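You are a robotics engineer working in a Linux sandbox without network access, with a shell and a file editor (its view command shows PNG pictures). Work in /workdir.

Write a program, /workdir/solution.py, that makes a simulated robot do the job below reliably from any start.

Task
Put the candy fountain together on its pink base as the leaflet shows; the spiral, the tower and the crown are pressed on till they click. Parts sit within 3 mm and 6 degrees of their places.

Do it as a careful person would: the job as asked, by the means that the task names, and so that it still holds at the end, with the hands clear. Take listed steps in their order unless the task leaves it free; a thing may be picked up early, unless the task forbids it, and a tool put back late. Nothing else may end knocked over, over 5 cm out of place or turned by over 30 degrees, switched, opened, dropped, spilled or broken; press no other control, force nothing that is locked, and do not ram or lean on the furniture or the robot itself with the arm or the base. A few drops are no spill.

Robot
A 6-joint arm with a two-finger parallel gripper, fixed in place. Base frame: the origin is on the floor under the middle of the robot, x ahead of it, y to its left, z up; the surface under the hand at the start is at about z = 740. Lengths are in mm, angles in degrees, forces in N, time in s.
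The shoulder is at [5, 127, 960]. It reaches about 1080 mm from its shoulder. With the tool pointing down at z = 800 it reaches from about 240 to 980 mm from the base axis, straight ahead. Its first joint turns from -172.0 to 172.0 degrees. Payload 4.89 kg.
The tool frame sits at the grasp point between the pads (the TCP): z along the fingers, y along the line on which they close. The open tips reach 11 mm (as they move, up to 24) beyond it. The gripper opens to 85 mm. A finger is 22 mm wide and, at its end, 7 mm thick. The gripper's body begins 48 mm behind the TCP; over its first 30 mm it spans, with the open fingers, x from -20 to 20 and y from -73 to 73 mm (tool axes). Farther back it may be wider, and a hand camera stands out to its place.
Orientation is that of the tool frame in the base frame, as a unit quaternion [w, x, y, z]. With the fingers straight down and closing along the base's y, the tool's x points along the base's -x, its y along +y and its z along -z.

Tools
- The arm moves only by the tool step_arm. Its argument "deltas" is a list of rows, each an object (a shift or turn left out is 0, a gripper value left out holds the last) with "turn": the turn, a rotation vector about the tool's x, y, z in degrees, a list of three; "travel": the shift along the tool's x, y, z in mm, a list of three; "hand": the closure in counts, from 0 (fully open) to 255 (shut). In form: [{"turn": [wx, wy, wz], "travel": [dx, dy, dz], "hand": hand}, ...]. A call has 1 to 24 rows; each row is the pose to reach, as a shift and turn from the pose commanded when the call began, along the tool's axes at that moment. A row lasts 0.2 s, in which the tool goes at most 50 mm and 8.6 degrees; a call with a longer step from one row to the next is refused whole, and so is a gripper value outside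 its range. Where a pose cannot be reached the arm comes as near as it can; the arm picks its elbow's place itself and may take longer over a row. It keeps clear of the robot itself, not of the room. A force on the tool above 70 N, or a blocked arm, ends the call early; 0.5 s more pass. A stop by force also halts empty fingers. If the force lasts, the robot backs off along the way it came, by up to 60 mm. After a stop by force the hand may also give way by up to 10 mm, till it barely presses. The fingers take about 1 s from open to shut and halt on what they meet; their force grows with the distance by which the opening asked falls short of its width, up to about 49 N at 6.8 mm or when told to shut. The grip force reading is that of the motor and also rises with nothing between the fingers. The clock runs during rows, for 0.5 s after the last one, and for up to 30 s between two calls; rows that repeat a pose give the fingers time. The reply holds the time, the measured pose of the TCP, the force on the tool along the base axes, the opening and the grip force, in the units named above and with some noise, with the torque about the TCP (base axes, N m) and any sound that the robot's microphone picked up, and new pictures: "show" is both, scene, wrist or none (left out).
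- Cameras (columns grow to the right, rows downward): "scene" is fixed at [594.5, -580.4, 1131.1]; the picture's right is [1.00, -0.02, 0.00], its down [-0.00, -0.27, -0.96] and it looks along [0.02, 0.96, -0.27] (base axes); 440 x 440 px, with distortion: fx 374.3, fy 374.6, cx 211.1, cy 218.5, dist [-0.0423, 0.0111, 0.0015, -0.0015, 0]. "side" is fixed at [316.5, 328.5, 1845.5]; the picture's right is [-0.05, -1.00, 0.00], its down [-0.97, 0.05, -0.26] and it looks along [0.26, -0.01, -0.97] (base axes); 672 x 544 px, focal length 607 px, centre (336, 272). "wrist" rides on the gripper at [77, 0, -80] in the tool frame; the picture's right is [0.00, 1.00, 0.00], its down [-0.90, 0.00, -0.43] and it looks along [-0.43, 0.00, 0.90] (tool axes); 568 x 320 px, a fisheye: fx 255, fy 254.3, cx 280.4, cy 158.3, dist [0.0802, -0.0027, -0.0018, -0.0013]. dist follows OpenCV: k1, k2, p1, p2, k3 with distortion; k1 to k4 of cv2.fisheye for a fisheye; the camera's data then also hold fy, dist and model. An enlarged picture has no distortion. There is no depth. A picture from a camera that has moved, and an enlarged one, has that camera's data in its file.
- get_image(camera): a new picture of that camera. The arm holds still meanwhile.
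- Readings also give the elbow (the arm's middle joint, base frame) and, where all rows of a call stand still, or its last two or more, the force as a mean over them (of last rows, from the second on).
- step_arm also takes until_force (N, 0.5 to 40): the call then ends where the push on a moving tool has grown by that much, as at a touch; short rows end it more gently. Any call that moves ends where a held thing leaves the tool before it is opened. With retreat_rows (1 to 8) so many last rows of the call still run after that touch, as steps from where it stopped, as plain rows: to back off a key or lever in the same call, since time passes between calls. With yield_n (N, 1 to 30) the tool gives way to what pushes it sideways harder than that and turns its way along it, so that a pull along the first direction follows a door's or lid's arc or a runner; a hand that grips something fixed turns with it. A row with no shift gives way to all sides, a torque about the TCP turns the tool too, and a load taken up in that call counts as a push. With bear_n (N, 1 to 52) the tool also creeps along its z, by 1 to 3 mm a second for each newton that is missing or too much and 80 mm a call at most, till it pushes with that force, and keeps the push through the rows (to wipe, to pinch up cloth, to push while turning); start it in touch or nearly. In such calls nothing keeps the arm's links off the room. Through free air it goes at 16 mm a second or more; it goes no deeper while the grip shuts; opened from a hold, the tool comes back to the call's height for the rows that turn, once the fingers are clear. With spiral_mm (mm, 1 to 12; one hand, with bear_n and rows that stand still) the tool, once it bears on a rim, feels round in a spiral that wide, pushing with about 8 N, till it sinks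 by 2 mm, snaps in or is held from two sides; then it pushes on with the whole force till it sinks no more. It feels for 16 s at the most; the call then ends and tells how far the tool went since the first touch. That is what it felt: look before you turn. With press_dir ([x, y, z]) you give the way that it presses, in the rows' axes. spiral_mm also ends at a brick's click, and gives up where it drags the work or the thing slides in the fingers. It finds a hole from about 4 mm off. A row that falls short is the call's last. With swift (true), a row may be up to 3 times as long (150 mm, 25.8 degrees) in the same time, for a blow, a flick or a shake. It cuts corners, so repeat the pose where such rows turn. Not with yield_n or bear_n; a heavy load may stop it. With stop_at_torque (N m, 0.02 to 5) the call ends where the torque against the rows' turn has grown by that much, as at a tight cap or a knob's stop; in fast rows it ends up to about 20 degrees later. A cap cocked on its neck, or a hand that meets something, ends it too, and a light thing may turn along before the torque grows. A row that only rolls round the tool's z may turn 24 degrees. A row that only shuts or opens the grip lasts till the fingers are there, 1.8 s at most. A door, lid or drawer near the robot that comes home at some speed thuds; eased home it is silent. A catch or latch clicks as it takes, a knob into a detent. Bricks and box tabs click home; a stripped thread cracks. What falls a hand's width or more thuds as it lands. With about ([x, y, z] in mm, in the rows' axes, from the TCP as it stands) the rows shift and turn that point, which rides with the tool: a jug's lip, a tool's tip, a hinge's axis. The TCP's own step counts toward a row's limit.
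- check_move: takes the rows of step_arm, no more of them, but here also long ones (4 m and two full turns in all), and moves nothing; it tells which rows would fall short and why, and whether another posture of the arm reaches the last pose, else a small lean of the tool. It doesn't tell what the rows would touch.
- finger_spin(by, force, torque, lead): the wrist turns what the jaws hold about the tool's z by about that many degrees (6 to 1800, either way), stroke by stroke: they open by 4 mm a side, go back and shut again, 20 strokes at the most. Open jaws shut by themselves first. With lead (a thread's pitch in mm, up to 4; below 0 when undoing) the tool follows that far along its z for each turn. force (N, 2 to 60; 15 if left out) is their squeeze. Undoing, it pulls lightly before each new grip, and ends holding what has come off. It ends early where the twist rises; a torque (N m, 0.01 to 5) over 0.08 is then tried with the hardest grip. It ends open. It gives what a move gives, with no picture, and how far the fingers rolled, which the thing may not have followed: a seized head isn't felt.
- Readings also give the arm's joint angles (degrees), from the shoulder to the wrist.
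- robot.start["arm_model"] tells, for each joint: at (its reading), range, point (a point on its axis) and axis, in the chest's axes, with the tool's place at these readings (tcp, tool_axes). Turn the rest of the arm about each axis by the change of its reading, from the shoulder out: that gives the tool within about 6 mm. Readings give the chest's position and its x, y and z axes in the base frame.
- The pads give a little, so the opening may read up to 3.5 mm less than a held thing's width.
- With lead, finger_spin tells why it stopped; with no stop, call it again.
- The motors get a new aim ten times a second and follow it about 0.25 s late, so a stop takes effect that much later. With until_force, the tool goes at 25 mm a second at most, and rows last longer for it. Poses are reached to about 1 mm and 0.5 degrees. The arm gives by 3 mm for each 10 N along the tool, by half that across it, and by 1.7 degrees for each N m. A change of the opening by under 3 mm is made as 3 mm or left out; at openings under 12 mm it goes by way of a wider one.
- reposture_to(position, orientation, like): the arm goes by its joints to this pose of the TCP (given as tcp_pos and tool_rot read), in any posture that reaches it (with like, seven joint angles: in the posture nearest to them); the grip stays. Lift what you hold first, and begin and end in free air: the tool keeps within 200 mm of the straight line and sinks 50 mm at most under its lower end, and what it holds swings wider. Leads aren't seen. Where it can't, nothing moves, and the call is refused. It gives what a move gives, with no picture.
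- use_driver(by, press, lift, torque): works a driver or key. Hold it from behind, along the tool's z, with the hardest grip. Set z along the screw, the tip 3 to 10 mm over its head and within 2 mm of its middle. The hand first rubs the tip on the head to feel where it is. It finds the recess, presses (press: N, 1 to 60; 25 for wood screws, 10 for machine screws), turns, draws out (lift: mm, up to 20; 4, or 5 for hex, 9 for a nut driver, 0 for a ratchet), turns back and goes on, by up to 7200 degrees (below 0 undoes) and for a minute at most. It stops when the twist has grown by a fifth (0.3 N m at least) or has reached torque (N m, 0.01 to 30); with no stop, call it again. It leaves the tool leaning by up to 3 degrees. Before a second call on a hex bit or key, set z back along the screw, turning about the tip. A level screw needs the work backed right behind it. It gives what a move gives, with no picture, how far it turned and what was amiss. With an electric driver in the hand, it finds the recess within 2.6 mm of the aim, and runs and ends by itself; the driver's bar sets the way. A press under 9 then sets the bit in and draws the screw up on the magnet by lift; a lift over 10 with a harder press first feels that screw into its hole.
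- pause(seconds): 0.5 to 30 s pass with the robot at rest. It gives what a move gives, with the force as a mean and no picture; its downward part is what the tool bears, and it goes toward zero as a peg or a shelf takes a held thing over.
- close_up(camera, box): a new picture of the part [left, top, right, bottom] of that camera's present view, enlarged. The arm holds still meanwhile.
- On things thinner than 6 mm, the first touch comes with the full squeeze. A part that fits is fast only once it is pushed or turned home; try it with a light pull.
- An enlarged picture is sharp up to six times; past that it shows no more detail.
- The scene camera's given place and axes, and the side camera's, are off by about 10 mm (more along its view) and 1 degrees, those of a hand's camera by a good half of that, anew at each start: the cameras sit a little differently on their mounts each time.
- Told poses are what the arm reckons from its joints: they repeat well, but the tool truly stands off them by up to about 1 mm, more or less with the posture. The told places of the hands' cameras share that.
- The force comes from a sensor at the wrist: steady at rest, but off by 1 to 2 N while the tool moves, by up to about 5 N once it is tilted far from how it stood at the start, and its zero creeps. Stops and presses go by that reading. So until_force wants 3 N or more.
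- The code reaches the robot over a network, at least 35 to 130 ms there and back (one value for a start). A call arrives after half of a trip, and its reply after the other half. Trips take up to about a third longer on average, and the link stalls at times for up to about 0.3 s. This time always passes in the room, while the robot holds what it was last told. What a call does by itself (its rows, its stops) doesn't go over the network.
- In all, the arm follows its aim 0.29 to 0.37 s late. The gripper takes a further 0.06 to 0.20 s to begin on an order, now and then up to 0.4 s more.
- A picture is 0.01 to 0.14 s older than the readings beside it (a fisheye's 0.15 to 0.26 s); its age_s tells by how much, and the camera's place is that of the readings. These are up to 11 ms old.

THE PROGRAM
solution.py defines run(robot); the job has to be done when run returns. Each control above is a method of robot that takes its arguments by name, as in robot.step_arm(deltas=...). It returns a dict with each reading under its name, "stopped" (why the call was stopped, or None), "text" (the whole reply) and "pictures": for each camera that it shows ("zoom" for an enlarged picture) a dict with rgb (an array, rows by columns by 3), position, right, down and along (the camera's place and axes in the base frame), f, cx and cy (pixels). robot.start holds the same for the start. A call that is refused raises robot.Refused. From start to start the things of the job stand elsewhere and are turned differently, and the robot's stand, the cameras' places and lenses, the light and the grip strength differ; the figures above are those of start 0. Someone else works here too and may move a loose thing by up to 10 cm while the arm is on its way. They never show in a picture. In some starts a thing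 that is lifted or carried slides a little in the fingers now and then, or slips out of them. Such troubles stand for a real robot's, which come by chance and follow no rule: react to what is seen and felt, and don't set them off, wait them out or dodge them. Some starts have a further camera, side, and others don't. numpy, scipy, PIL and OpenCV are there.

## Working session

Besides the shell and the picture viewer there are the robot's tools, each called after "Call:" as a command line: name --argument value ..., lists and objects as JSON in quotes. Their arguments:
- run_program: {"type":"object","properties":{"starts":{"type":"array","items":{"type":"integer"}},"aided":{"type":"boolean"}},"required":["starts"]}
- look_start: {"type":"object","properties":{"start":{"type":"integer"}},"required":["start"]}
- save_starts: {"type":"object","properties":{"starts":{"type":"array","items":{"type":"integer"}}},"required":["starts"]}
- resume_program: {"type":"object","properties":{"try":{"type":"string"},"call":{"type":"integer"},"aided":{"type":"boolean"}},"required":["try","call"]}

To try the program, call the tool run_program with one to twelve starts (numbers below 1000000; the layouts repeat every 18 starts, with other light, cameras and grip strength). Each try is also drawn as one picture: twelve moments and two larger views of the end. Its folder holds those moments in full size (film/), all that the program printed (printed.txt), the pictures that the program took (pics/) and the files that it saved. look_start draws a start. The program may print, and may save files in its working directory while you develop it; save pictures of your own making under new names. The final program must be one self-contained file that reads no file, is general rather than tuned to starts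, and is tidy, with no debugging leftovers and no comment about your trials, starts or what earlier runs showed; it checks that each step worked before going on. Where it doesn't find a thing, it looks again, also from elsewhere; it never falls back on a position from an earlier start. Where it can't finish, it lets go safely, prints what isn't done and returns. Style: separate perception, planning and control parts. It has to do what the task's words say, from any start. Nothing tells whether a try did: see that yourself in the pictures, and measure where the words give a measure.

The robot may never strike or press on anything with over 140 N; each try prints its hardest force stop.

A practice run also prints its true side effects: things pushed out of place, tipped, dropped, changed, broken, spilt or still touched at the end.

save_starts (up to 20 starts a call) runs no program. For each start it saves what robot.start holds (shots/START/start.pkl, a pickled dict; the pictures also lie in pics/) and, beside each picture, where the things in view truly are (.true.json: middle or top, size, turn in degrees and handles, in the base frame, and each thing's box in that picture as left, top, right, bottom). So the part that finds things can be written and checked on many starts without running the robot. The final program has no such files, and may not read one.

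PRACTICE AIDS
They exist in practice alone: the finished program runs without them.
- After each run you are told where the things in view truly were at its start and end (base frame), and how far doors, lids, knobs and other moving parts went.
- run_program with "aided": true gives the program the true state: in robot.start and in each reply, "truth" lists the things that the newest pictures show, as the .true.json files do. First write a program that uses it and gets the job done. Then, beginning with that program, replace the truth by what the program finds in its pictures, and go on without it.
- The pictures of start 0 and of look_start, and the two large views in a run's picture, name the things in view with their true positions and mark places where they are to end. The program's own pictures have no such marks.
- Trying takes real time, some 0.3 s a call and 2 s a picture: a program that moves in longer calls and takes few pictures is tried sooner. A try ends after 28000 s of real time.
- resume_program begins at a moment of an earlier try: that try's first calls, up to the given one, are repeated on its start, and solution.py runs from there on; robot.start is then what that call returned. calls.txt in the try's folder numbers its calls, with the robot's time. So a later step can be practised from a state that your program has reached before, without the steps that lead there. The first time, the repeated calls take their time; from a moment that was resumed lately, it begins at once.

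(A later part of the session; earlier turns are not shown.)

```bash
cd /workdir && cat src/a_head.py src/b_parts.py src/c_vision.py
```

```text
"""Puts the candy fountain together on its pink base.

The file has five sections: the parts, perception (with the hand camera), planning, control and the
job itself.  Lengths are in mm, forces in N, and angles in degrees where not said otherwise.
"""
import heapq
from collections import namedtuple
from contextlib import suppress
from functools import cached_property, lru_cache
from itertools import cycle, product

import cv2
import numpy as np
from scipy import ndimage
from scipy.spatial.transform import Rotation

X, Y, UP = np.eye(3)


class Setback(Exception):
    """Something didn't go as planned; the step may be tried again."""


class Slip(Setback):
    """The part in the fingers has left them."""


def unit(v):
    v = np.asarray(v, float)
    return v / np.maximum(np.linalg.norm(v, axis=-1, keepdims=True), 1e-12)


def turn(axis, degrees):
    """The rotation matrix for a turn about an axis."""
    return Rotation.from_rotvec(unit(axis) * np.radians(degrees)).as_matrix()


def heading(degrees):
    """Level unit vectors at these angles from the x axis."""
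    angle = np.radians(np.asarray(degrees, float))
    return np.stack([np.cos(angle), np.sin(angle), np.zeros_like(angle)], axis=-1)


def azimuth(v):
    return float(np.degrees(np.arctan2(v[1], v[0])))


def angle_between(a, b):
    return float(np.degrees(np.arccos(np.clip(unit(a) @ unit(b), -1.0, 1.0))))


def rotation_between(first, second):
    """The rotation vector, in the first's axes, that takes one orientation to another."""
    return Rotation.from_matrix(first.T @ second).as_rotvec(degrees=True)


def swing(a, b):
    """The smallest rotation that takes direction a to direction b."""
    normal = np.cross(a, b)
    return turn(normal if np.linalg.norm(normal) > 1e-9 else Y, angle_between(a, b))


def level_distance(a, b):
    return float(np.hypot(a[0] - b[0], a[1] - b[1]))


def lattice(*ranges):
    """All combinations of the values in some ranges, one a row."""
    return np.stack(np.meshgrid(*ranges, indexing="ij"), axis=-1).reshape(-1, len(ranges)).astype(float)


def around(reach, step):
    """Evenly spaced values from -reach to reach."""
    count = int(np.ceil(reach / step))
    return step * np.arange(-count, count + 1)


class Frame(namedtuple("Frame", "p R")):
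    """A place and the matrix of its axes.  A part's frame is at its foot, with z toward its top."""

    def __matmul__(self, other):
        return Frame(self.points(other.p), self.R @ other.R)

    def points(self, local):
        return local @ self.R.T + self.p

    def local(self, points):
        return (points - self.p) @ self.R

    def at(self, height):
        return self.p + height * self.axis

    def shifted(self, shift):
        return Frame(self.p + shift, self.R)

    def turned(self, rotation, pivot):
        return Frame(pivot + rotation @ (self.p - pivot), rotation @ self.R)

    def spun(self, degrees):
        return Frame(self.p, self.R @ turn(UP, degrees))

    @property
    def inverse(self):
        return Frame(-self.p @ self.R, self.R.T)

    @property
    def axis(self):
        return self.R[:, 2]

    @property
    def tilt(self):
        return angle_between(self.axis, UP)


# ======================================================================================
# The parts
# ======================================================================================

def convex_outline(corners):
    """The convex hull of some points in a plane, counter-clockwise."""
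    return corners[cv2.convexHull(corners.astype(np.float32), returnPoints=False)[:, 0]]


def revolved(outline, spacing, phase):
    """Points and normals on the surface that a (radius, height) outline sweeps round the z axis."""
    points, normals = [], []
    for start, end in zip(outline, np.roll(outline, -1, axis=0)):
        count, along = int(np.ceil(np.linalg.norm(end - start) / spacing)), unit(end - start)
        for radius, height in start + (np.arange(count)[:, None] + phase) / count * (end - start):
            out = heading(37 * len(points) + np.linspace(0, 360, int(6.3 * radius / spacing) + 3, False))
            points.append(radius * out + height * UP)
            normals.append(along[1] * out - along[0] * UP)
    return np.vstack(points), np.vstack(normals)


class Shape:
    """A round part, in its own frame.

    section: its wall as (radius, height) corners, counter-clockwise.
    rings:   the circles (radius, height) that show as edges in a picture.
    flanks:  the stretches of wall whose outline shows as an edge.
    """
    spins = (0,)

    def __init__(self, name, colour, section, rings, flanks=()):
        self.name, self.colour = name, colour
        self.section = np.array(section, float)
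        self.rings = np.array(rings, float).reshape(-1, 2)
        self.flanks = np.array(flanks, float).reshape(-1, 2, 2)
        self.envelope = self.section
        self.radius, self.height = self.section.max(axis=0)

    @property
    def size(self):
        """The radius of a ball round the part's middle that holds it."""
        return float(np.hypot(self.radius, self.height / 2))

    @property
    def throat(self):
        """The height at which the part's bore is first at its narrowest."""
        return float(self.section[self.section[:, 0] < self.section[:, 0].min() + 0.3, 1].min())

    def edges(self, eye):
        """Points on the edges that the part could show to an eye, and the edges' directions."""
        facing = azimuth(eye)
        points, directions = [], []
        for radius, height in self.rings:
            angles = facing + np.linspace(0, 360, int(np.clip(2.2 * radius, 24, 72)), endpoint=False)
            points.append(height * UP + radius * heading(angles))
            directions.append(heading(angles + 90))
        for (r1, h1), (r2, h2) in self.flanks:
            cosine = (r1 + (r2 - r1) / (h2 - h1) * (eye[2] - h1)) / max(np.hypot(*eye[:2]), 1e-6)
            count = int(max(3, abs(h2 - h1) / 2.5))
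            for side in (-1, 1) if abs(cosine) < 0.97 else ():
                out = heading(facing + side * np.degrees(np.arccos(cosine)))
                run = (r2 - r1) * out + (h2 - h1) * UP
                points.append(h1 * UP + r1 * out + (np.arange(count)[:, None] + 0.5) / count * run)
                directions.append(np.tile(unit(run), (count, 1)))
        return np.vstack(points), np.vstack(directions)

    def hides(self, points, eye):
        """Which points the part hides from an eye."""
        rays = unit(eye - points)
        height, climb = points[:, 2:], np.where(np.abs(rays[:, 2:]) < 1e-6, 1e-6, rays[:, 2:])
        a, b, c = ((u * v)[:, :2].sum(axis=1, keepdims=True)
                   for u, v in ((rays, rays), (points, rays), (points, points)))
        (r1, h1), (r2, h2) = self.section.T, np.roll(self.section, -1, axis=0).T
        flat = np.abs(h2 - h1) < 1e-6
        reach = (h1[flat] - height) / climb
        radius = np.sqrt(np.maximum(a * reach ** 2 + 2 * b * reach + c, 0.0))
        hidden = ((reach > 0.8) & ((radius - r1[flat]) * (radius - r2[flat]) < 0)).any(axis=1)
        r1, h1, r2, h2 = r1[~flat], h1[~flat], r2[~flat], h2[~flat]
        slope = (r2 - r1) / (h2 - h1)
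        wall, growth = r1 + slope * (height - h1), slope * climb
        a, b, c = a - growth ** 2, b - wall * growth, c - wall ** 2
        a = np.where(np.abs(a) < 1e-9, 1e-9, a)
        square = b * b - a * c
        for sign in (-1.0, 1.0):
            reach = (-b + sign * np.sqrt(np.maximum(square, 0.0))) / a
            met = height + reach * climb
            hidden |= ((square > 1e-4) & (reach > 0.8) & ((met - h1) * (met - h2) < 0)).any(axis=1)
        return hidden

    @cached_property
    def skin(self):
        """Points spread over the part's surface, and the normals there."""
        return revolved(self.section, self.size / 6, 0.5)

    @cached_property
    def bulk(self):
        """Points on the part's convex hull."""
        return revolved(convex_outline(self.envelope), 16.0, 0.0)[0]

    @cached_property
    def rests(self):
        """The ways in which the part can rest on a top, as poses with its middle over the origin."""
        weight, doubt = self.skin[0][:, 2].mean(), 2.0 + 0.06 * self.height
        corners = convex_outline(np.vstack([self.envelope, self.envelope * [-1, 1]]))
        poses = []
        for start, end in zip(corners, np.roll(corners, -1, axis=0)):
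            along, length = unit(end - start), np.linalg.norm(end - start)
            if along[1] >= 0 and length > 6 and -doubt < ([0, weight] - start) @ along < length + doubt:
                rotation = swing(along[1] * X - along[0] * UP, -UP)
                lift = start @ [along[1], -along[0]]
                poses.append(Frame(lift * UP - rotation[:, 2] * [1, 1, 0] * self.height / 2, rotation))
        return sorted(poses, key=lambda pose: pose.tilt)

    def distance(self, points):
        """How far points are from the part; below 0 inside it."""
        flat = np.column_stack([np.hypot(points[:, 0], points[:, 1]), points[:, 2]])[:, None] - self.envelope
        runs = np.roll(self.envelope, -1, axis=0) - self.envelope
        shares = np.clip((flat * runs).sum(axis=2) / (runs ** 2).sum(axis=1), 0.0, 1.0)
        gap = np.linalg.norm(flat - shares[..., None] * runs, axis=2).min(axis=1)
        spanned = (flat[..., 1] > 0) != (flat[..., 1] > runs[:, 1])
        crossed = spanned & ((flat[..., 1] * runs[:, 0] - flat[..., 0] * runs[:, 1]) * runs[:, 1] > 0)
        return np.where(crossed.sum(axis=1) % 2 == 1, -gap, gap)


class Auger(Shape):
    """A round core with a right-handed flight that starts on its x axis."""
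    spins = tuple(range(0, 360, 30))

    def __init__(self, name, colour, section, rings, flanks, radius, pitch, turns, start):
        super().__init__(name, colour, section, rings, flanks)
        self.radius, self.pitch, self.turns, self.start = radius, pitch, turns, start
        top = start + pitch * turns + 1.0
        self.envelope = np.vstack([[(0, 0), (radius, 0), (radius, top)], self.section[self.section[:, 1] > top]])

    def edges(self, eye):
        points, directions = super().edges(eye)
        angles = np.arange(6, 360 * self.turns, 12)
        rim = self.radius * heading(angles) + (self.start + self.pitch * angles / 360)[:, None] * UP
        run = unit(self.radius * heading(angles + 90) + self.pitch / (2 * np.pi) * UP)
        return np.vstack([points, rim]), np.vstack([directions, run])

    def hides(self, points, eye):
        path = points[:, None] + np.arange(1.0, 100.0, 1.5)[:, None] * unit(eye - points)[:, None]
        angle = np.unwrap(np.arctan2(path[..., 1], path[..., 0]), axis=1) / (2 * np.pi)
        rise = (path[..., 2] - self.start) / self.pitch
        within = (np.hypot(path[..., 0], path[..., 1]) < self.radius - 0.2) & (rise > 0) & (rise < self.turns)
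        crossed = np.diff(np.floor(rise - angle), axis=1) != 0
        return super().hides(points, eye) | (crossed & within[:, 1:]).any(axis=1)


class Bowl(Shape):
    """A round part with three pins on its floor, one of them on its x axis."""
    PIN_CIRCLE, PIN_RADIUS, PIN_TOP = 27.5, 2.5, 18.0

    def distance(self, points):
        pins = self.PIN_CIRCLE * heading([0, 120, 240])
        beside = np.linalg.norm((points[:, None] - pins)[..., :2], axis=2).min(axis=1) - self.PIN_RADIUS
        beyond = np.maximum(points[:, 2] - self.PIN_TOP, -points[:, 2])
        return np.minimum(super().distance(points), np.maximum(beside, beyond))


def tier_shape(name, radius, bore, height):
    """A dome under a short collar."""
    neck, shoulder = bore + 3.12, height - 10.4
    sweep = np.radians([0, 15, 30, 45, 60, 75, 90])
    dome = np.column_stack([neck + (radius - neck) * np.cos(sweep) ** 1.25, 0.3 + (shoulder - 0.3) * np.sin(sweep)])
    sleeve = [(neck, height), (bore, height), (bore + 0.15, height - 11.15)]
    section = [*dome, *sleeve, (bore + 2, height - 14), (neck, height - 14), (neck, height - 12), *dome[-3::-1] - [1.5, 0]]
    return Shape(name, "metal", section, [dome[0], dome[-1], *sleeve])


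BASE = Shape("base", "pale",
             [(0, 0), (60, 0), (66, 8), (67, 20), (65.5, 32), (61, 51.5), (56.8, 53), (56.8, 57.2), (52.6, 57.2),
              (50.4, 54), (50.4, 52.5), (4, 52.5), (4, 92), (2.6, 95), (0, 95)],
             [(56.8, 57.2), (52.6, 57.2), (2.6, 95)], [[(4, 53), (4, 92)]])
BASIN = Bowl("basin", "metal",
             [(4.7, 0), (50, 0), (50, 4), (66, 10), (76, 18), (79.4, 24), (79.4, 36.1), (76.7, 36.1), (76.7, 24),
              (74, 20), (65, 12), (50, 7), (45, 3), (10.4, 3), (10.4, 16.1), (4.75, 16.1)],
             [(79.4, 36.1), (76.7, 36.1), (4.75, 16.1)])
SEAL = Shape("seal", "red",
             [(5.5, 0), (10, 0), (10, 9), (5.5, 9), (4.5, 7.8), (4.5, 1.2)],
             [(10, 9), (10, 0), (4.5, 7.8)], [[(10, 0), (10, 9)]])
SPIRAL = Auger("spiral", "pale",
               [(0, 0), (7.5, 0), (7.5, 18), (4.5, 22), (4.5, 89), (3.5, 93), (3.5, 108.5), (2, 111.5), (0, 111.5)],
               [(7.5, 0), (2, 111.5)], [[(7.5, 0), (7.5, 18)], [(4.5, 22), (4.5, 89)], [(3.5, 93), (3.5, 108.5)]],
               radius=12.0, pitch=19.6, turns=4.5, start=1.5)
TOWER = Shape("tower", "pale",
              [(15.4, 0), (24, 0), (25, 1.4), (25, 50.2), (22, 52.5), (22, 75.9), (19, 77.5), (19, 99.8), (16, 101.5),
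               (16, 126.9), (15.2, 127.8), (13.4, 127.8), (13.4, 3)],
              [(15.4, 0), (25, 1.4), (25, 50.2), (22, 75.9), (19, 99.8), (16, 126.9), (13.4, 127.8)],
              [[(25, 2), (25, 50)], [(22, 53), (22, 75)], [(19, 78), (19, 99)], [(16, 102), (16, 126)]])
LARGE = tier_shape("large tier", 59.1, 22.38, 32.2)
MEDIUM = tier_shape("medium tier", 48.25, 19.42, 29.0)
SMALL = tier_shape("small tier", 37.3, 16.46, 26.0)
GUIDE = Shape("guide", "black",
              [(4, 0), (11, 0), (13, 2), (13, 7), (16, 7), (16, 16), (4, 16)],
              [(16, 16), (16, 7), (4, 16), (9.9, 16)], [[(16, 7), (16, 16)]])
CROWN = Shape("crown", "metal",
              [(17.5, 0), (19.5, 0), (19.5, 20), (27, 30), (27, 31.3), (25.6, 31.3), (18, 20.9), (10.9, 20.9),
               (10.9, 19), (16.5, 19), (16.5, 2)],
              [(27, 31.3), (25.6, 31.3), (10.9, 20.9), (18, 20.9)])
PEG = Shape("drying peg", None, [(0, 0), (43, 0), (43, 12), (4, 12), (4, 26), (0, 26)], ())
PEG_TOP = 12.0
BASE.envelope = np.vstack([[(0, 0), (82, 0), (82, 40)], BASE.section[5:]])      # with room for its knob


def tip_reach(opening):
    """How far the fingertips reach beyond the TCP at an opening."""
    return float(np.interp(opening, [15, 21, 31, 41, 52.4, 68.3, 85.3], [24.5, 24.3, 23.8, 22.8, 20.8, 17.1, 11.2]))


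def finger_boxes(opening):
    """The fingers and their links as boxes (lowest and highest corner) in the tool's frame."""
    gap, tip = opening / 2.0, tip_reach(opening)
    right = np.array([((-11, gap, tip - 38), (11, gap + 7.5, tip)),
                      ((-8, gap + 7, tip - 38), (8, gap + 13, tip - 3)),
                      ((-14, gap, tip - 50), (14, gap + 20, tip - 36)),
                      ((-20, min(gap, 13), tip - 60), (20, gap + 31, tip - 42)),
                      ((-20, 0, -78), (20, 60 + 0.15 * opening, -48))], float)
    return np.vstack([right, np.sort(right * [1, -1, 1], axis=1)])


# A hold: the width gripped, the heights between which the part has that width, how far down the fingertips
# go, the play on each side of the open fingers, and the opening asked (0 is the hardest grip).
Hold = namedtuple("Hold", "width band low play ask", defaults=(7.0, 0.0))
# A press with the fingertips: their opening, the height on the part where they touch, and their offset.
Press = namedtuple("Press", "opening height offset", defaults=(0.0,))
# A step of the leaflet.  seat: the height of the part's foot over the table once it is home.  host: the part
# that centres it.  The fit gets tight so far over the seat (tight); the part is lowered to deepest, and may be
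# let go from let_go on.  The first hold is the one for putting it on, with the hand pitched by steepest at most.
# It is pushed with so many N while it is held.
Step = namedtuple("Step", "shape seat host tight let_go holds press clicks push steepest deepest",
                  defaults=(None, False, 0.0, 0, -2.5))

STEPS = (
    Step(BASIN, 52.0, BASE, 42.0, 3.0, [Hold(20.8, (3, 16), 4.2, 2.8)]),
    Step(SEAL, 68.0, BASE, 26.0, 25.5, [Hold(20, (0, 9), -8, 6.0, 18.3)], Press(11, 9), deepest=21.0),
    Step(SPIRAL, 77.0, BASE, 17.0, 6.0, [Hold(7, (93, 108.5), 94.5, 10.0)], Press(0, 111.5, 3.5), True, 24.0, 45),
    Step(TOWER, 55.0, BASIN, 14.0, 5.0,
         [Hold(32, (102, 127), 107), Hold(50, (1, 50), 26), Hold(44, (52, 76), 53), Hold(38, (77, 100), 78)],
         Press(22, 128), True, 26.0),
    Step(LARGE, 84.6, BASIN, 26.0, 14.0, [Hold(51, (21.8, 32.2), 23.8, 6.0)]),
    Step(MEDIUM, 114.2, BASIN, 25.0, 10.0, [Hold(45, (18.6, 29), 20, 6.0)]),
    Step(SMALL, 141.0, BASIN, 29.0, 10.0, [Hold(39, (15.6, 26), 17, 6.0)]),
    Step(GUIDE, 175.6, BASIN, 9.0, 4.0, [Hold(32, (7, 16), 8.5), Hold(32, (7, 16), 0)], Press(14, 16)),
    Step(CROWN, 174.0, BASIN, 16.0, 7.0, [Hold(54, (30, 31.3), 19), Hold(39, (0, 20), 0, 11.0)], Press(14, 20.9), True),
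)


# ======================================================================================
# Perception: pictures, and fitting a part's edges to them
# ======================================================================================

TABLE_HEIGHT = 740.0    # as told; it is measured more closely at the fountain's base
EDGE_CONTRAST = 0.06    # a step in colour, as a share of the brightness, that counts as half an edge
Fit = namedtuple("Fit", "pose match count")


class View:
    """One picture of the hand camera.  mount is the error of its told pose: a turn (rad) and a shift."""

    def __init__(self, picture, mount, tool, opening):
        self.picture, self.tool, self.opening = picture, tool, opening
        self.rgb = cv2.GaussianBlur(np.asarray(picture["rgb"], np.float32), (0, 0), 0.7)
        self.fields = {}
        self.remount(mount)

    def remount(self, mount):
        told = Rotation.from_matrix(np.column_stack([self.picture[k] for k in ("right", "down", "along")]))
        self.R = (told * Rotation.from_rotvec(mount[:3])).as_matrix()
        self.eye = np.asarray(self.picture["position"], float) + told.apply(mount[3:])

    def project(self, points):
        return pixels((points - self.eye) @ self.R, self.picture) - 0.5

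    def grain(self, point):
        """The width of a pixel at a point."""
        return float(np.linalg.norm(point - self.eye)) / self.picture["f"]

    def frames(self, points):
        """Which points fall in the picture."""
        uv = self.project(points)
        inside = ((uv > 3) & (uv < np.array(self.rgb.shape[1::-1]) - 4)).all(axis=-1)
        return inside & (unit(points - self.eye) @ self.R[:, 2] > 0.5)

    def shows(self, points):
        """Which points fall in the picture and are not behind the robot's own hand."""
        seen = self.frames(points)
        seen[seen] = ~behind_hand(self.tool.local(points[seen]), self.tool.local(self.eye), self.opening)
        return seen

    def read(self, layer, points):
        """A layer of the picture at points in space."""
        uv = self.project(points).astype(np.float32)
        grid = uv.reshape(-1, uv.shape[-2], 2)
        found = [cv2.remap(layer, grid[k:k + 30000], None, cv2.INTER_LINEAR) for k in range(0, len(grid), 30000)]
        return np.concatenate(found).reshape(uv.shape[:-1] + layer.shape[2:])

    def edge_field(self, blur):
        """The picture's edges as vectors at twice their normals' angles, smeared by so many pixels."""
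        blur = max(round(blur * 2) / 2, 0.5)
        if blur not in self.fields:
            level = cv2.GaussianBlur(self.rgb.mean(axis=2), (0, 0), 2.0)[..., None] + 25.0
            smooth = cv2.GaussianBlur(self.rgb, (0, 0), 0.7)
            du, dv = (cv2.Sobel(smooth, cv2.CV_32F, *order) / (3 * level) for order in ((1, 0), (0, 1)))
            uu, vv, uv = (du * du).sum(axis=2), (dv * dv).sum(axis=2), (du * dv).sum(axis=2)
            field = np.dstack([uu - vv, 2 * uv]) / (uu + vv + 4 * EDGE_CONTRAST ** 2)[..., None]
            self.fields[blur] = cv2.GaussianBlur(field, (0, 0), blur)
        return self.fields[blur]


def pixels(rays, lens):
    """Where rays, given in a camera's axes, meet its picture."""
    side, depth = rays[..., :2], rays[..., 2:]
    if lens.get("model") == "fisheye":
        off_axis = np.maximum(np.linalg.norm(side, axis=-1, keepdims=True), 1e-9)
        angle = np.minimum(np.arctan2(off_axis, depth), 1.5)
        flat = side / off_axis * angle * np.polyval([*lens["dist"][3::-1], 1.0], angle ** 2)
    else:
        flat = side / np.maximum(depth, 1.0)
    return flat * [lens["f"], lens.get("fy", lens["f"])] + [lens["cx"], lens["cy"]]


def behind_hand(points, eye, opening):
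    """Which points, in the tool's frame, the fingers and their links hide from the eye."""
    hidden = np.zeros(len(points), bool)
    rays = points - eye
    rays[np.abs(rays) < 1e-9] = 1e-9
    for low, high in finger_boxes(opening):
        first, second = (low - 1.0 - eye) / rays, (high + 1.0 - eye) / rays
        enter, leave = np.minimum(first, second).max(axis=1), np.maximum(first, second).min(axis=1)
        hidden |= (enter < leave) & (enter < 1.0) & (leave > 0.0)
    return hidden


def unhidden(view, points, parts):
    """Which points a view shows, past the hand and the parts (a shape's pose by shape)."""
    seen = view.shows(points)
    for shape, pose in parts.items():
        if seen.any():
            seen[seen] = ~shape.hides(pose.local(points[seen]), pose.local(view.eye))
    return seen


def visible_edges(view, group, others):
    """The edge points of a group of parts that a view can show, with the directions along and across them."""
    found = []
    for shape, pose in group.items():
        local, runs = shape.edges(pose.local(view.eye))
        mirroring = (shape.colour == "metal") & (pose.points(local)[:, 2] < TABLE_HEIGHT + 6)
        found.append((pose.points(local[~mirroring]), runs[~mirroring] @ pose.R.T))
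    points, directions = map(np.vstack, zip(*found))
    normals = np.cross(directions, unit(points - view.eye))
    keep = unhidden(view, points, {**others, **group}) & (np.linalg.norm(normals, axis=1) > 0.15)
    return points[keep], directions[keep], unit(normals[keep])


def edge_scores(view, points, directions, shifts, step):
    """How well edge points fall on the picture's edges, for each of some shifts that lie a step apart."""
    if len(points) < 12:
        return np.zeros(len(shifts))
    du, dv = unit(view.project(points + 0.1 * directions) - view.project(points)).T
    field = view.read(view.edge_field(0.5 * step / view.grain(points.mean(axis=0))), points + shifts[:, None])
    return (field[..., 0] * (dv * dv - du * du) - field[..., 1] * 2 * du * dv).mean(axis=1)


def edge_offsets(view, points, directions, normals, reach):
    """How far across each expected edge the nearest real one lies, and how sure that is (0 to 1)."""
    grain = view.grain(points.mean(axis=0))
    reach = max(reach, 1.5 * grain)
    step = max(0.8 * grain, reach / 16.0)
    offsets = around(reach + 3 * step, step)
    line = points[:, None] + offsets[:, None] * normals[:, None]
    tone = sum(view.read(view.rgb, line + side * grain * directions[:, None]) for side in (-1.5, 0, 1.5)) / 3
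    slope = np.linalg.norm(tone[:, 3:] + tone[:, 2:-1] - tone[:, 1:-2] - tone[:, :-3], axis=2) / 2
    before, here, after = slope[:, :-2], slope[:, 1:-1], slope[:, 2:]
    between = np.clip((after - before) / np.maximum(2 * here - before - after, 1e-6), -1, 1)
    places = offsets[2:-3] + 0.5 * step * (1 + between)
    contrast = here / (tone[:, 2:-3].mean(axis=2) + 25.0)
    sure = np.where((here >= before) & (here > after), contrast ** 2 / (contrast ** 2 + EDGE_CONTRAST ** 2), 0.0)
    best = (sure * np.exp(-2.0 * (places / reach) ** 2)).argmax(axis=1)
    rows = np.arange(len(points))
    return places[rows, best], sure[rows, best]


def edge_terms(view, group, others, reach):
    """The visible edge points, their normals, the offsets to the real edges and the weights of these."""
    points, directions, normals = visible_edges(view, group, others)
    if not len(points):
        return points, normals, np.zeros(0), np.zeros(0)
    offsets, sure = edge_offsets(view, points, directions, normals, reach)
    scale = 0.5 * max(reach, 1.5 * view.grain(points.mean(axis=0)))
    return points, normals, offsets, sure / (1.0 + (offsets / scale) ** 4)


def refine(views, group, others, slack, start=2.0, axes=np.eye(3)):
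    """Moves a group of parts as one till its edges lie on those in the views.

    slack: how far it is thought to be off along the three axes and round them.
    Gives the moved group, the share of its visible edges that were found, and how many were visible.
    """
    shape, pose = next(iter(group.items()))
    pivot = pose.at(shape.height / 2)
    stiffness = 1.0 / np.r_[slack[:3], np.radians(slack[3:])] ** 2
    total, weights = np.zeros(6), np.zeros(0)
    for reach in np.r_[np.geomspace(start, 0.7, 6), 0.7]:
        terms = zip(*(edge_terms(view, group, others, reach) for view in views))
        points, normals, offsets, weights = map(np.concatenate, terms)
        if len(points) < 12:
            return group, 0.0, len(points)
        rows = np.hstack([normals @ axes, np.cross(points - pivot, normals) @ axes])
        weighted = rows.T * weights / (0.5 * reach) ** 2
        change = np.linalg.solve(weighted @ rows + np.diag(stiffness), weighted @ offsets - stiffness * total)
        rotation, shift = Rotation.from_rotvec(axes @ change[3:]).as_matrix(), axes @ change[:3]
        group = {shape: pose.turned(rotation, pivot).shifted(shift) for shape, pose in group.items()}
        total, pivot = total + change, pivot + shift
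    return group, float(weights.mean()), len(weights)


def best_shift(view, group, others, shifts, step):
    """The shift that lays a group's edges best on a view's, after its score."""
    points, directions, _ = visible_edges(view, group, others)
    thinning = len(points) // 100 + 1
    scores = edge_scores(view, points[::thinning], directions[::thinning], shifts, step)
    return scores.max(), shifts[scores.argmax()]


def sight_shifts(view, point, across, along, step):
    """A grid of shifts that reaches so far across and along the line of sight to a point."""
    return lattice(around(across, step), around(across, step), around(along, 4 * step)) @ swing(UP, point - view.eye).T


def best_fit(view, shape, guesses, shifts, step, others, slack, axes=np.eye(3)):
    """The pose that fits a view best among some guesses, each shifted in all the given ways."""
    ranked = [(*best_shift(view, {shape: guess}, others, shifts, step), guess) for guess in guesses]
    fits = []
    for _, shift, guess in sorted(ranked, key=lambda entry: -entry[0])[:3]:
        group, match, count = refine([view], {shape: guess.shifted(shift)}, others, slack, 1.5 * step + 0.5, axes)
        fits.append(Fit(group[shape], match, count))
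    return max(fits, key=lambda fit: fit.match)


def calibrate(views, shape, pose):
    """Finds the camera's mount, and the place of an upright part, from views of it from several sides."""
    mount, first = np.zeros(6), pose.p
    doubt = np.r_[np.radians([1.0] * 3), [8.0] * 3, 20.0, 20.0, 1.5]
    for search in (16.0, 3.0, 2.0):
        normal = np.diag(doubt ** -2.0)
        pull = -np.r_[mount, pose.p - [*first[:2], TABLE_HEIGHT]] / doubt ** 2
        misses = []
        for view in views:
            view.remount(mount)
            shifts = sight_shifts(view, pose.p, search, search, 1.0)
            fit = best_fit(view, shape, [pose], shifts, 1.0, {}, np.array([5, 5, 5, 1.0, 1.0, 0.01]))
            if fit.match > 0.55:
                points, normals, offsets, weights = edge_terms(view, {shape: fit.pose}, {}, 0.7)
                offsets = offsets + ((points - pose.points(fit.pose.local(points))) * normals).sum(axis=1)
                rows = np.hstack([-np.cross(points - view.eye, normals) @ view.R, -normals @ view.R, normals])
                weighted = rows.T * weights * 60.0 / weights.sum()
                normal, pull = normal + weighted @ rows, pull + weighted @ offsets
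                misses.append(np.sqrt(np.average(offsets ** 2, weights=weights)))
        change = np.linalg.solve(normal, pull)
        mount, pose = mount + change[:6], pose.shifted(change[6:])
    return mount, pose, misses


def pin_spin(view, bowl, pose):
    """The turn of a bowl that puts its pins where a view shows them."""
    angles = np.arange(0, 360, 2)
    points = pose.points(bowl.PIN_CIRCLE * heading(angles)[:, None] + np.arange(6, 17, 2)[:, None] * UP)
    grey = view.rgb.mean(axis=2)
    blur = 1.0 / view.grain(pose.p)
    detail = np.abs(cv2.GaussianBlur(grey, (0, 0), 0.6 * blur) - cv2.GaussianBlur(grey, (0, 0), 2.0 * blur))
    shown = view.shows(points.reshape(-1, 3)).reshape(points.shape[:2])
    strength = (np.sqrt(view.read(detail, points)) * shown).sum(axis=1).reshape(3, -1).sum(axis=0)
    strength /= np.maximum(shown.sum(axis=1).reshape(3, -1).sum(axis=0), 1)
    return float(angles[ndimage.gaussian_filter1d(strength, 2.0, mode="wrap").argmax()])
```

```bash
cd /workdir && cat src/d_finding.py
```

```text
# ======================================================================================
# Perception: the table and what stands on it
# ======================================================================================

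SURE = 0.58     # the share of a part's edges that must show for it to count as found
LIKELY = 0.42   # the same where more speaks for it than its edges
SAFETY = 8.0    # how much obstacles are grown for the map's errors
NO_SHIFT = np.zeros((1, 3))


def tints(rgb):
    """Colour apart from brightness: the logarithms of red and of blue over green."""
    levels = np.log(rgb + 8.0)
    return levels[..., [0, 2]] - levels[..., 1:2]


class Palette:
    """Tells the colours of the things from that of the wooden table, in the light that there is."""

    def __init__(self, views):
        rgb = np.vstack([view.rgb[::3, ::3].reshape(-1, 3) for view in views])
        rgb = rgb[(rgb.min(axis=1) > 25) & (rgb.max(axis=1) < 245)]
        tint = tints(rgb)
        warmth = tint @ [1.0, -1.0]
        warm = warmth > np.percentile(warmth, [10, 92]).mean()
        self.wood, self.grey = np.median(tint[warm], axis=0), np.median(tint[~warm], axis=0)
        self.level = float(np.median(rgb[warm]))

    def masks(self, view):
        """For each colour, where a view has it."""
        tint, span = tints(view.rgb) - self.wood, self.grey - self.wood
        greyness = tint @ span / (span @ span)
        redness = tint @ [span[1], -span[0]] / (span @ span)
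        wood = (greyness < 0.5) & (redness < 0.35)
        brightness = view.rgb.mean(axis=2)
        level = np.median(brightness[wood]) if wood.mean() > 0.1 else self.level
        masks = {"wood": wood, "red": (redness > 0.5) & (greyness < 0), "pale": ~wood & (brightness > 0.7 * level),
                 "metal": ~wood & (brightness > 0.5 * level), "black": (greyness > 0.3) & (brightness < level)}
        return {colour: mask.astype(np.float32) for colour, mask in masks.items()}


class Block(namedtuple("Block", "normals offsets")):
    """A convex obstacle: what lies behind all of its faces."""

    def distance(self, points):
        return (points @ self.normals.T - self.offsets).max(axis=1)


def block_round(middle, reach):
    normals = np.vstack([np.eye(3), -np.eye(3)])
    return Block(normals, normals @ middle + reach)


def sides_of(cells, tolerance):
    """The sides of the convex outline of some points: their middles, outward normals and lengths."""
    hull = cv2.convexHull(cells[:, :2].astype(np.float32))
    rough = cv2.approxPolyDP(hull, tolerance, True)
    corners = (rough if len(rough) > 2 else cv2.boxPoints(cv2.minAreaRect(hull))).reshape(-1, 2).astype(float)
    corners = np.column_stack([corners, np.full(len(corners), cells[0, 2])])
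    runs = np.roll(corners, -1, axis=0) - corners
    middles, normals = corners + runs / 2, unit(np.cross(runs, UP))
    normals *= np.sign(((middles - corners.mean(axis=0)) * normals).sum(axis=1, keepdims=True))
    return middles, normals, np.linalg.norm(runs, axis=1)


class TableMap:
    """A grid on the table's plane that notes where the bare wood was seen."""
    CELL, EXTENT = 5.0, 1400.0

    def __init__(self, palette):
        self.palette = palette
        steps = around(self.EXTENT, self.CELL)
        self.cells = (lattice(steps, steps, [TABLE_HEIGHT]) + ARM_AXIS * [1, 1, 0]).reshape(len(steps), -1, 3)
        self.blur = np.full(self.cells.shape[:2], np.inf)       # of the sharpest view of each cell
        self.eyes = np.zeros(self.cells.shape)                  # where that view was taken from
        self.covered = np.zeros(self.blur.shape, bool)          # that view showed something else than wood
        self.bare = np.zeros(self.blur.shape, bool)             # some view showed wood

    def forget(self):
        """Lets new views count over all earlier ones."""
        self.blur[np.isfinite(self.blur)] = 12.0
        self.covered[:] = False

    def add(self, view):
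        rays = self.cells - view.eye
        blur = (rays ** 2).sum(axis=2) / np.abs(rays[..., 2]) / view.picture["f"]
        seen = blur < 12.0
        seen[seen] = view.shows(self.cells[seen])
        if not seen.any():
            return
        wood = np.zeros(seen.shape, bool)
        wood[seen] = view.read(self.palette.masks(view)["wood"], self.cells[seen][:, None])[:, 0] > 0.5
        sharper = seen & (blur < self.blur)
        self.blur[sharper], self.eyes[sharper], self.covered[sharper] = blur[sharper], view.eye, ~wood[sharper]
        self.bare |= wood

    def outline(self):
        """The cells of the table's top, with all that stands on it."""
        labels, _ = ndimage.label(ndimage.binary_opening(self.bare, iterations=3))
        wood = labels == np.bincount(labels[labels > 0]).argmax()
        top = np.zeros(wood.shape, np.uint8)
        cv2.fillConvexPoly(top, cv2.convexHull(cv2.findNonZero(wood.astype(np.uint8))), 1)
        return top > 0

    def patches(self, mask, smallest):
        """Each connected patch of a mask that has at least this area."""
        labels, count = ndimage.label(mask)
        areas = np.bincount(labels.ravel()) * self.CELL ** 2
        return [labels == k for k in range(1, count + 1) if areas[k] >= smallest]

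    def walls(self):
        """A wall is taken to stand at each long side of the table that faces away from the robot."""
        seen, walls = self.cells[np.isfinite(self.blur)], []
        for middle, normal, length in zip(*sides_of(self.cells[self.outline()], 25.0)):
            beyond = (seen - middle) @ np.array([normal, np.cross(normal, UP)]).T
            ends_there = (np.abs(beyond - [35, 0]) < [15, length / 2]).all(axis=1).sum() * self.CELL ** 2 > 9 * length
            if length > 300 and normal @ (middle - ARM_AXIS) > 100 and ends_there:
                walls.append(Block(-normal[None], np.array([SAFETY - normal @ middle])))
        return walls

    def apart_from(self, parts, margin):
        """The cells within the table's outline that are not under or close by these parts."""
        free = ndimage.binary_erosion(self.outline(), iterations=3)
        for shape, pose in parts.items():
            near = free & (np.linalg.norm(self.cells - pose.at(shape.height / 2), axis=2) < 2 * shape.size + margin)
            shadow = cv2.convexHull(pose.points(shape.bulk)[:, :2].astype(np.float32))
            free[near] = [cv2.pointPolygonTest(shadow, cell[:2].tolist(), True) < -margin for cell in self.cells[near]]
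        return free

    def clutter(self, parts):
        """Blocks for what else stands on the table.  The largest is the leaflet, which is tall and leans back."""
        hidden = self.apart_from(parts, 12.0) & ~self.bare & np.isfinite(self.blur)
        patches = [self.cells[patch] for patch in self.patches(ndimage.binary_opening(hidden, iterations=3), 3000)]
        blocks = []
        for cells in patches:
            middles, normals, lengths = sides_of(cells, 12.0)
            height = 0.4 * self.CELL * np.sqrt(len(cells))
            if len(cells) == max(map(len, patches)) and len(cells) * self.CELL ** 2 > 35000:
                front = np.argmax(lengths * -(normals @ outward(cells.mean(axis=0))))
                height, normals[front] = 275.0, unit(normals[front] + 0.48 * UP)
            offsets = np.r_[(normals * middles).sum(axis=1) + SAFETY, TABLE_HEIGHT + height]
            blocks.append(Block(np.vstack([normals, UP]), offsets))
        return blocks

    def obstacles(self, parts):
        return self.walls() + self.clutter(parts)

    def next_blob(self, parts, visited, smallest):
        """The place, not yet looked at closely, where a missing part of at least this area most likely stands."""
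        open_cells = self.apart_from(parts, 15.0) & self.covered
        open_cells &= np.linalg.norm((self.cells - ARM_AXIS)[..., :2], axis=2) < 1150
        behind = np.zeros(open_cells.shape, bool)
        for shape, pose in parts.items():
            behind[open_cells] |= shape.hides(pose.local(self.cells[open_cells]), pose.local(self.eyes[open_cells]))
        open_cells &= ~ndimage.binary_dilation(behind, iterations=3)
        inland = ndimage.distance_transform_edt(self.outline()) * self.CELL
        places = []
        for patch in self.patches(open_cells, smallest):
            cells = self.cells[patch]
            unlikely = np.ptp(cells, axis=0).max() > 260 or inland[patch].max() < 40
            for place in visited:
                cells = cells[np.linalg.norm(cells - place, axis=1) > 65]
            if len(cells) * self.CELL ** 2 >= smallest:
                nearest = cells[np.linalg.norm(cells - ARM_AXIS, axis=1).argmin()]
                place = cells[np.linalg.norm(cells - nearest, axis=1) < (90 if unlikely else 180)].mean(axis=0)
                places.append((level_distance(place, ARM_AXIS) + 600 * unlikely, place))
        return min(places, key=lambda entry: entry[0])[1] if places else None

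    def open_places(self, parts):
        """Places on a coarse grid where the table is bare, but for these parts, and its edge is not near."""
        inside = ndimage.binary_erosion(self.outline(), iterations=14)
        unknown = ndimage.binary_dilation(self.apart_from(parts, 12.0) & ~self.bare, iterations=8)
        return self.cells[::6, ::6][(inside & ~unknown)[::6, ::6]]


def colour_share(view, masks, shape, pose, others, shifts=NO_SHIFT):
    """For each shift, the share of a part's visible surface that has the part's colour in a view."""
    points, normals = pose.points(shape.skin[0]), shape.skin[1] @ pose.R.T
    sight = unit(view.eye - points)
    facing = (normals * sight).sum(axis=1)
    mirrored = 2 * facing * normals[:, 2] - sight[:, 2]
    keep = (facing > 0.3) & (mirrored > (0.2 if shape.colour == "metal" else -1.0))     # metal may mirror the wood
    keep[keep] = unhidden(view, points[keep], {**others, shape: pose})
    if keep.sum() < 3:
        return np.zeros(len(shifts))
    return view.read(masks[shape.colour], points[keep][::keep.sum() // 32 + 1] + shifts[:, None]).mean(axis=1)


def wood_share(view, masks, shape, pose, others, shifts=NO_SHIFT):
    """For each shift, the share of bare wood in what shows just outside a part's outline."""
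    points = pose.points(shape.bulk)
    corners = points[cv2.convexHull(view.project(points).astype(np.float32), returnPoints=False)[:, 0]]
    runs = np.roll(corners, -1, axis=0) - corners
    outs = np.cross(runs, unit(corners - view.eye))
    ends = np.r_[0.0, np.cumsum(np.linalg.norm(outs, axis=1))]
    shares, sides = np.modf(np.interp(np.linspace(0, ends[-1], 40, endpoint=False), ends, np.arange(len(ends))))
    sides = sides.astype(int)
    halo = corners[sides] + shares[:, None] * runs[sides] + 4.0 * unit(outs[sides])
    behind = view.eye + (halo - view.eye) * (TABLE_HEIGHT - view.eye[2]) / (halo[:, 2:] - view.eye[2])
    halo = halo[unhidden(view, behind, others)]
    if len(halo) < 8:
        return np.zeros(len(shifts))
    return view.read(masks["wood"], halo + shifts[:, None]).mean(axis=1)


def stands_there(view, masks, shape, fit, others):
    """Whether a fit on the table is the part: the less its edges show, the better its outline has to agree."""
    colour, wood = (share(view, masks, shape, fit.pose, others)[0] for share in (colour_share, wood_share))
    if fit.match > SURE:
        return fit.count > 25 and colour > 0.65 and wood > 0.35
    return fit.match > LIKELY and fit.count > 25 and colour > 0.8 and wood > 0.7


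def spot(view, masks, shape, rests, place, depth, others):
    """Looks for a part that rests, in one of some ways, near a place on the table, whose depth is in some doubt."""
    step = 2.0 if shape.size > 25 else 1.5
    shifts = lattice(around(110.0, step), around(110.0, step), [0.0])
    for other, pose in others.items():
        shifts = shifts[other.distance(pose.local(place + shifts + 5 * UP)) > 0.5 * shape.radius]
    ranked = []
    for rest in rests:
        for yaw in range(0, 360, 10) if 5 < rest.tilt < 175 else [0]:
            guess = Frame(place, turn(UP, yaw)) @ rest
            colour = colour_share(view, masks, shape, guess, {}, shifts)
            likely, colour = shifts[colour > 0.6], colour[colour > 0.6]
            if len(likely):
                outline = colour + wood_share(view, masks, shape, guess, {}, likely)
                likely = likely[outline > outline.max() - 0.2]
                score, shift = best_shift(view, {shape: guess}, {}, likely, step)
                ranked.append((score + outline.max(), guess.shifted(shift)))
    fits = []
    for score, guess in sorted(ranked, key=lambda entry: -entry[0])[:4]:
        if score > 1.25:
            fit = fit_resting(view, shape, guess, 8.0 if shape.height > 100 else 3.0, depth, others)
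            fits += [fit] * stands_there(view, masks, shape, fit, others)
    return max(fits, key=lambda fit: fit.match, default=None)


def fit_resting(view, shape, guess, reach, depth, others):
    """Fits a part that rests about as guessed: within a reach across the line of sight and a depth along it."""
    middle, lying = guess.at(shape.height / 2), 5 < guess.tilt < 175
    guesses = [guess.spun(spin).turned(turn(UP, yaw), middle)
               for spin in shape.spins for yaw in ((-5, 0, 5) if lying else (0,))]
    slack = np.array([5.0, 5.0, 0.4 * depth + 0.6, 0.7, 0.7, 8.0])
    return best_fit(view, shape, guesses, sight_shifts(view, middle, reach, depth, 1.0), 1.0, others, slack)


def ways_to_rest(shape, usual_only):
    """How a part is looked for on the table: as it is laid out, or in any way in which it can rest."""
    on_peg = [shape.rests[0].shifted(PEG_TOP * UP)] if shape is SPIRAL else []
    usual = on_peg or [shape.rests[1 if shape is TOWER else 0]]
    return usual if usual_only else on_peg + shape.rests


def at_rest(shape, pose, table):
    """The pose in which a part that is about so truly rests on the table."""
    height = pose.at(shape.height / 2)[2] - table
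    rest = min(ways_to_rest(shape, False),
               key=lambda rest: abs(rest.tilt - pose.tilt) + 0.5 * abs(rest.at(shape.height / 2)[2] - height))
    rest = Frame(pose.at(shape.height / 2) * [1, 1, 0] + table * UP, turn(UP, azimuth(pose.axis))) @ rest
    return Frame(rest.p, swing(pose.axis, rest.axis) @ pose.R)


def fit_held(view, shape, grip, others):
    """Fits a part in the fingers, which may have slid between the pads."""
    tool = view.tool
    pose, pads = tool @ grip, tool.at(tip_reach(view.opening) - 4.0)
    kept = best_fit(view, shape, [pose], NO_SHIFT, 0.7, others, np.array([1, 0.5, 1, 0.5, 1, 3.0]), tool.R)
    guesses = [pose.turned(turn(tool.R[:, 1], angle), pads) for angle in around(15.0, 3.0)]
    shifts = lattice(around(5.0, 1.0), [0.0], around(8.0, 1.0)) @ tool.R.T
    slid = best_fit(view, shape, guesses, shifts, 1.0, others, np.array([2, 0.5, 2, 0.5, 3, 3.0]), tool.R)
    return slid if slid.match > kept.match + 0.06 else kept


def fit_group(view, group, others, reach):
    """Fits upright parts that stand on one another and may have been shifted together within a reach."""
    step = 1.0 if reach < 20 else 2.0
    _, shift = best_shift(view, group, others, lattice(around(reach, step), around(reach, step), [0.0]), step)
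    group = {shape: pose.shifted(shift) for shape, pose in group.items()}
    return refine([view], group, others, np.array([3, 3, 0.4, 0.01, 0.01, 0.01]), 1.5 * step + 0.5)


def fit_seated(view, shape, seat, others):
    """Fits a part at its seat's height.  A part that sits higher shows off the axis."""
    return best_fit(view, shape, [seat.spun(spin) for spin in shape.spins], lattice([-1, 0, 1], [-1, 0, 1], [0]), 1.0,
                    others, np.array([1, 1, 0.01, 1.5, 1.5, 8.0]))


def fit_threaded(view, shape, seat, highest, others):
    """Fits a part that is threaded on the fountain up to some height over its seat, and maybe cocked."""
    leans = [np.eye(3)] + [turn(heading(way), lean) for way in range(0, 360, 45) for lean in (5, 10, 16)]
    guesses = [seat.spun(spin).turned(lean, seat.at(shape.height / 2))
               for spin in shape.spins[::2] for lean in (leans[:9] if shape.height > 100 else leans)]
    shifts = lattice(around(4.5, 1.5), around(4.5, 1.5), np.arange(0.0, highest, 1.5))
    return best_fit(view, shape, guesses, shifts, 1.5, others, np.array([2, 2, 2, 4, 4, 15.0]))
```

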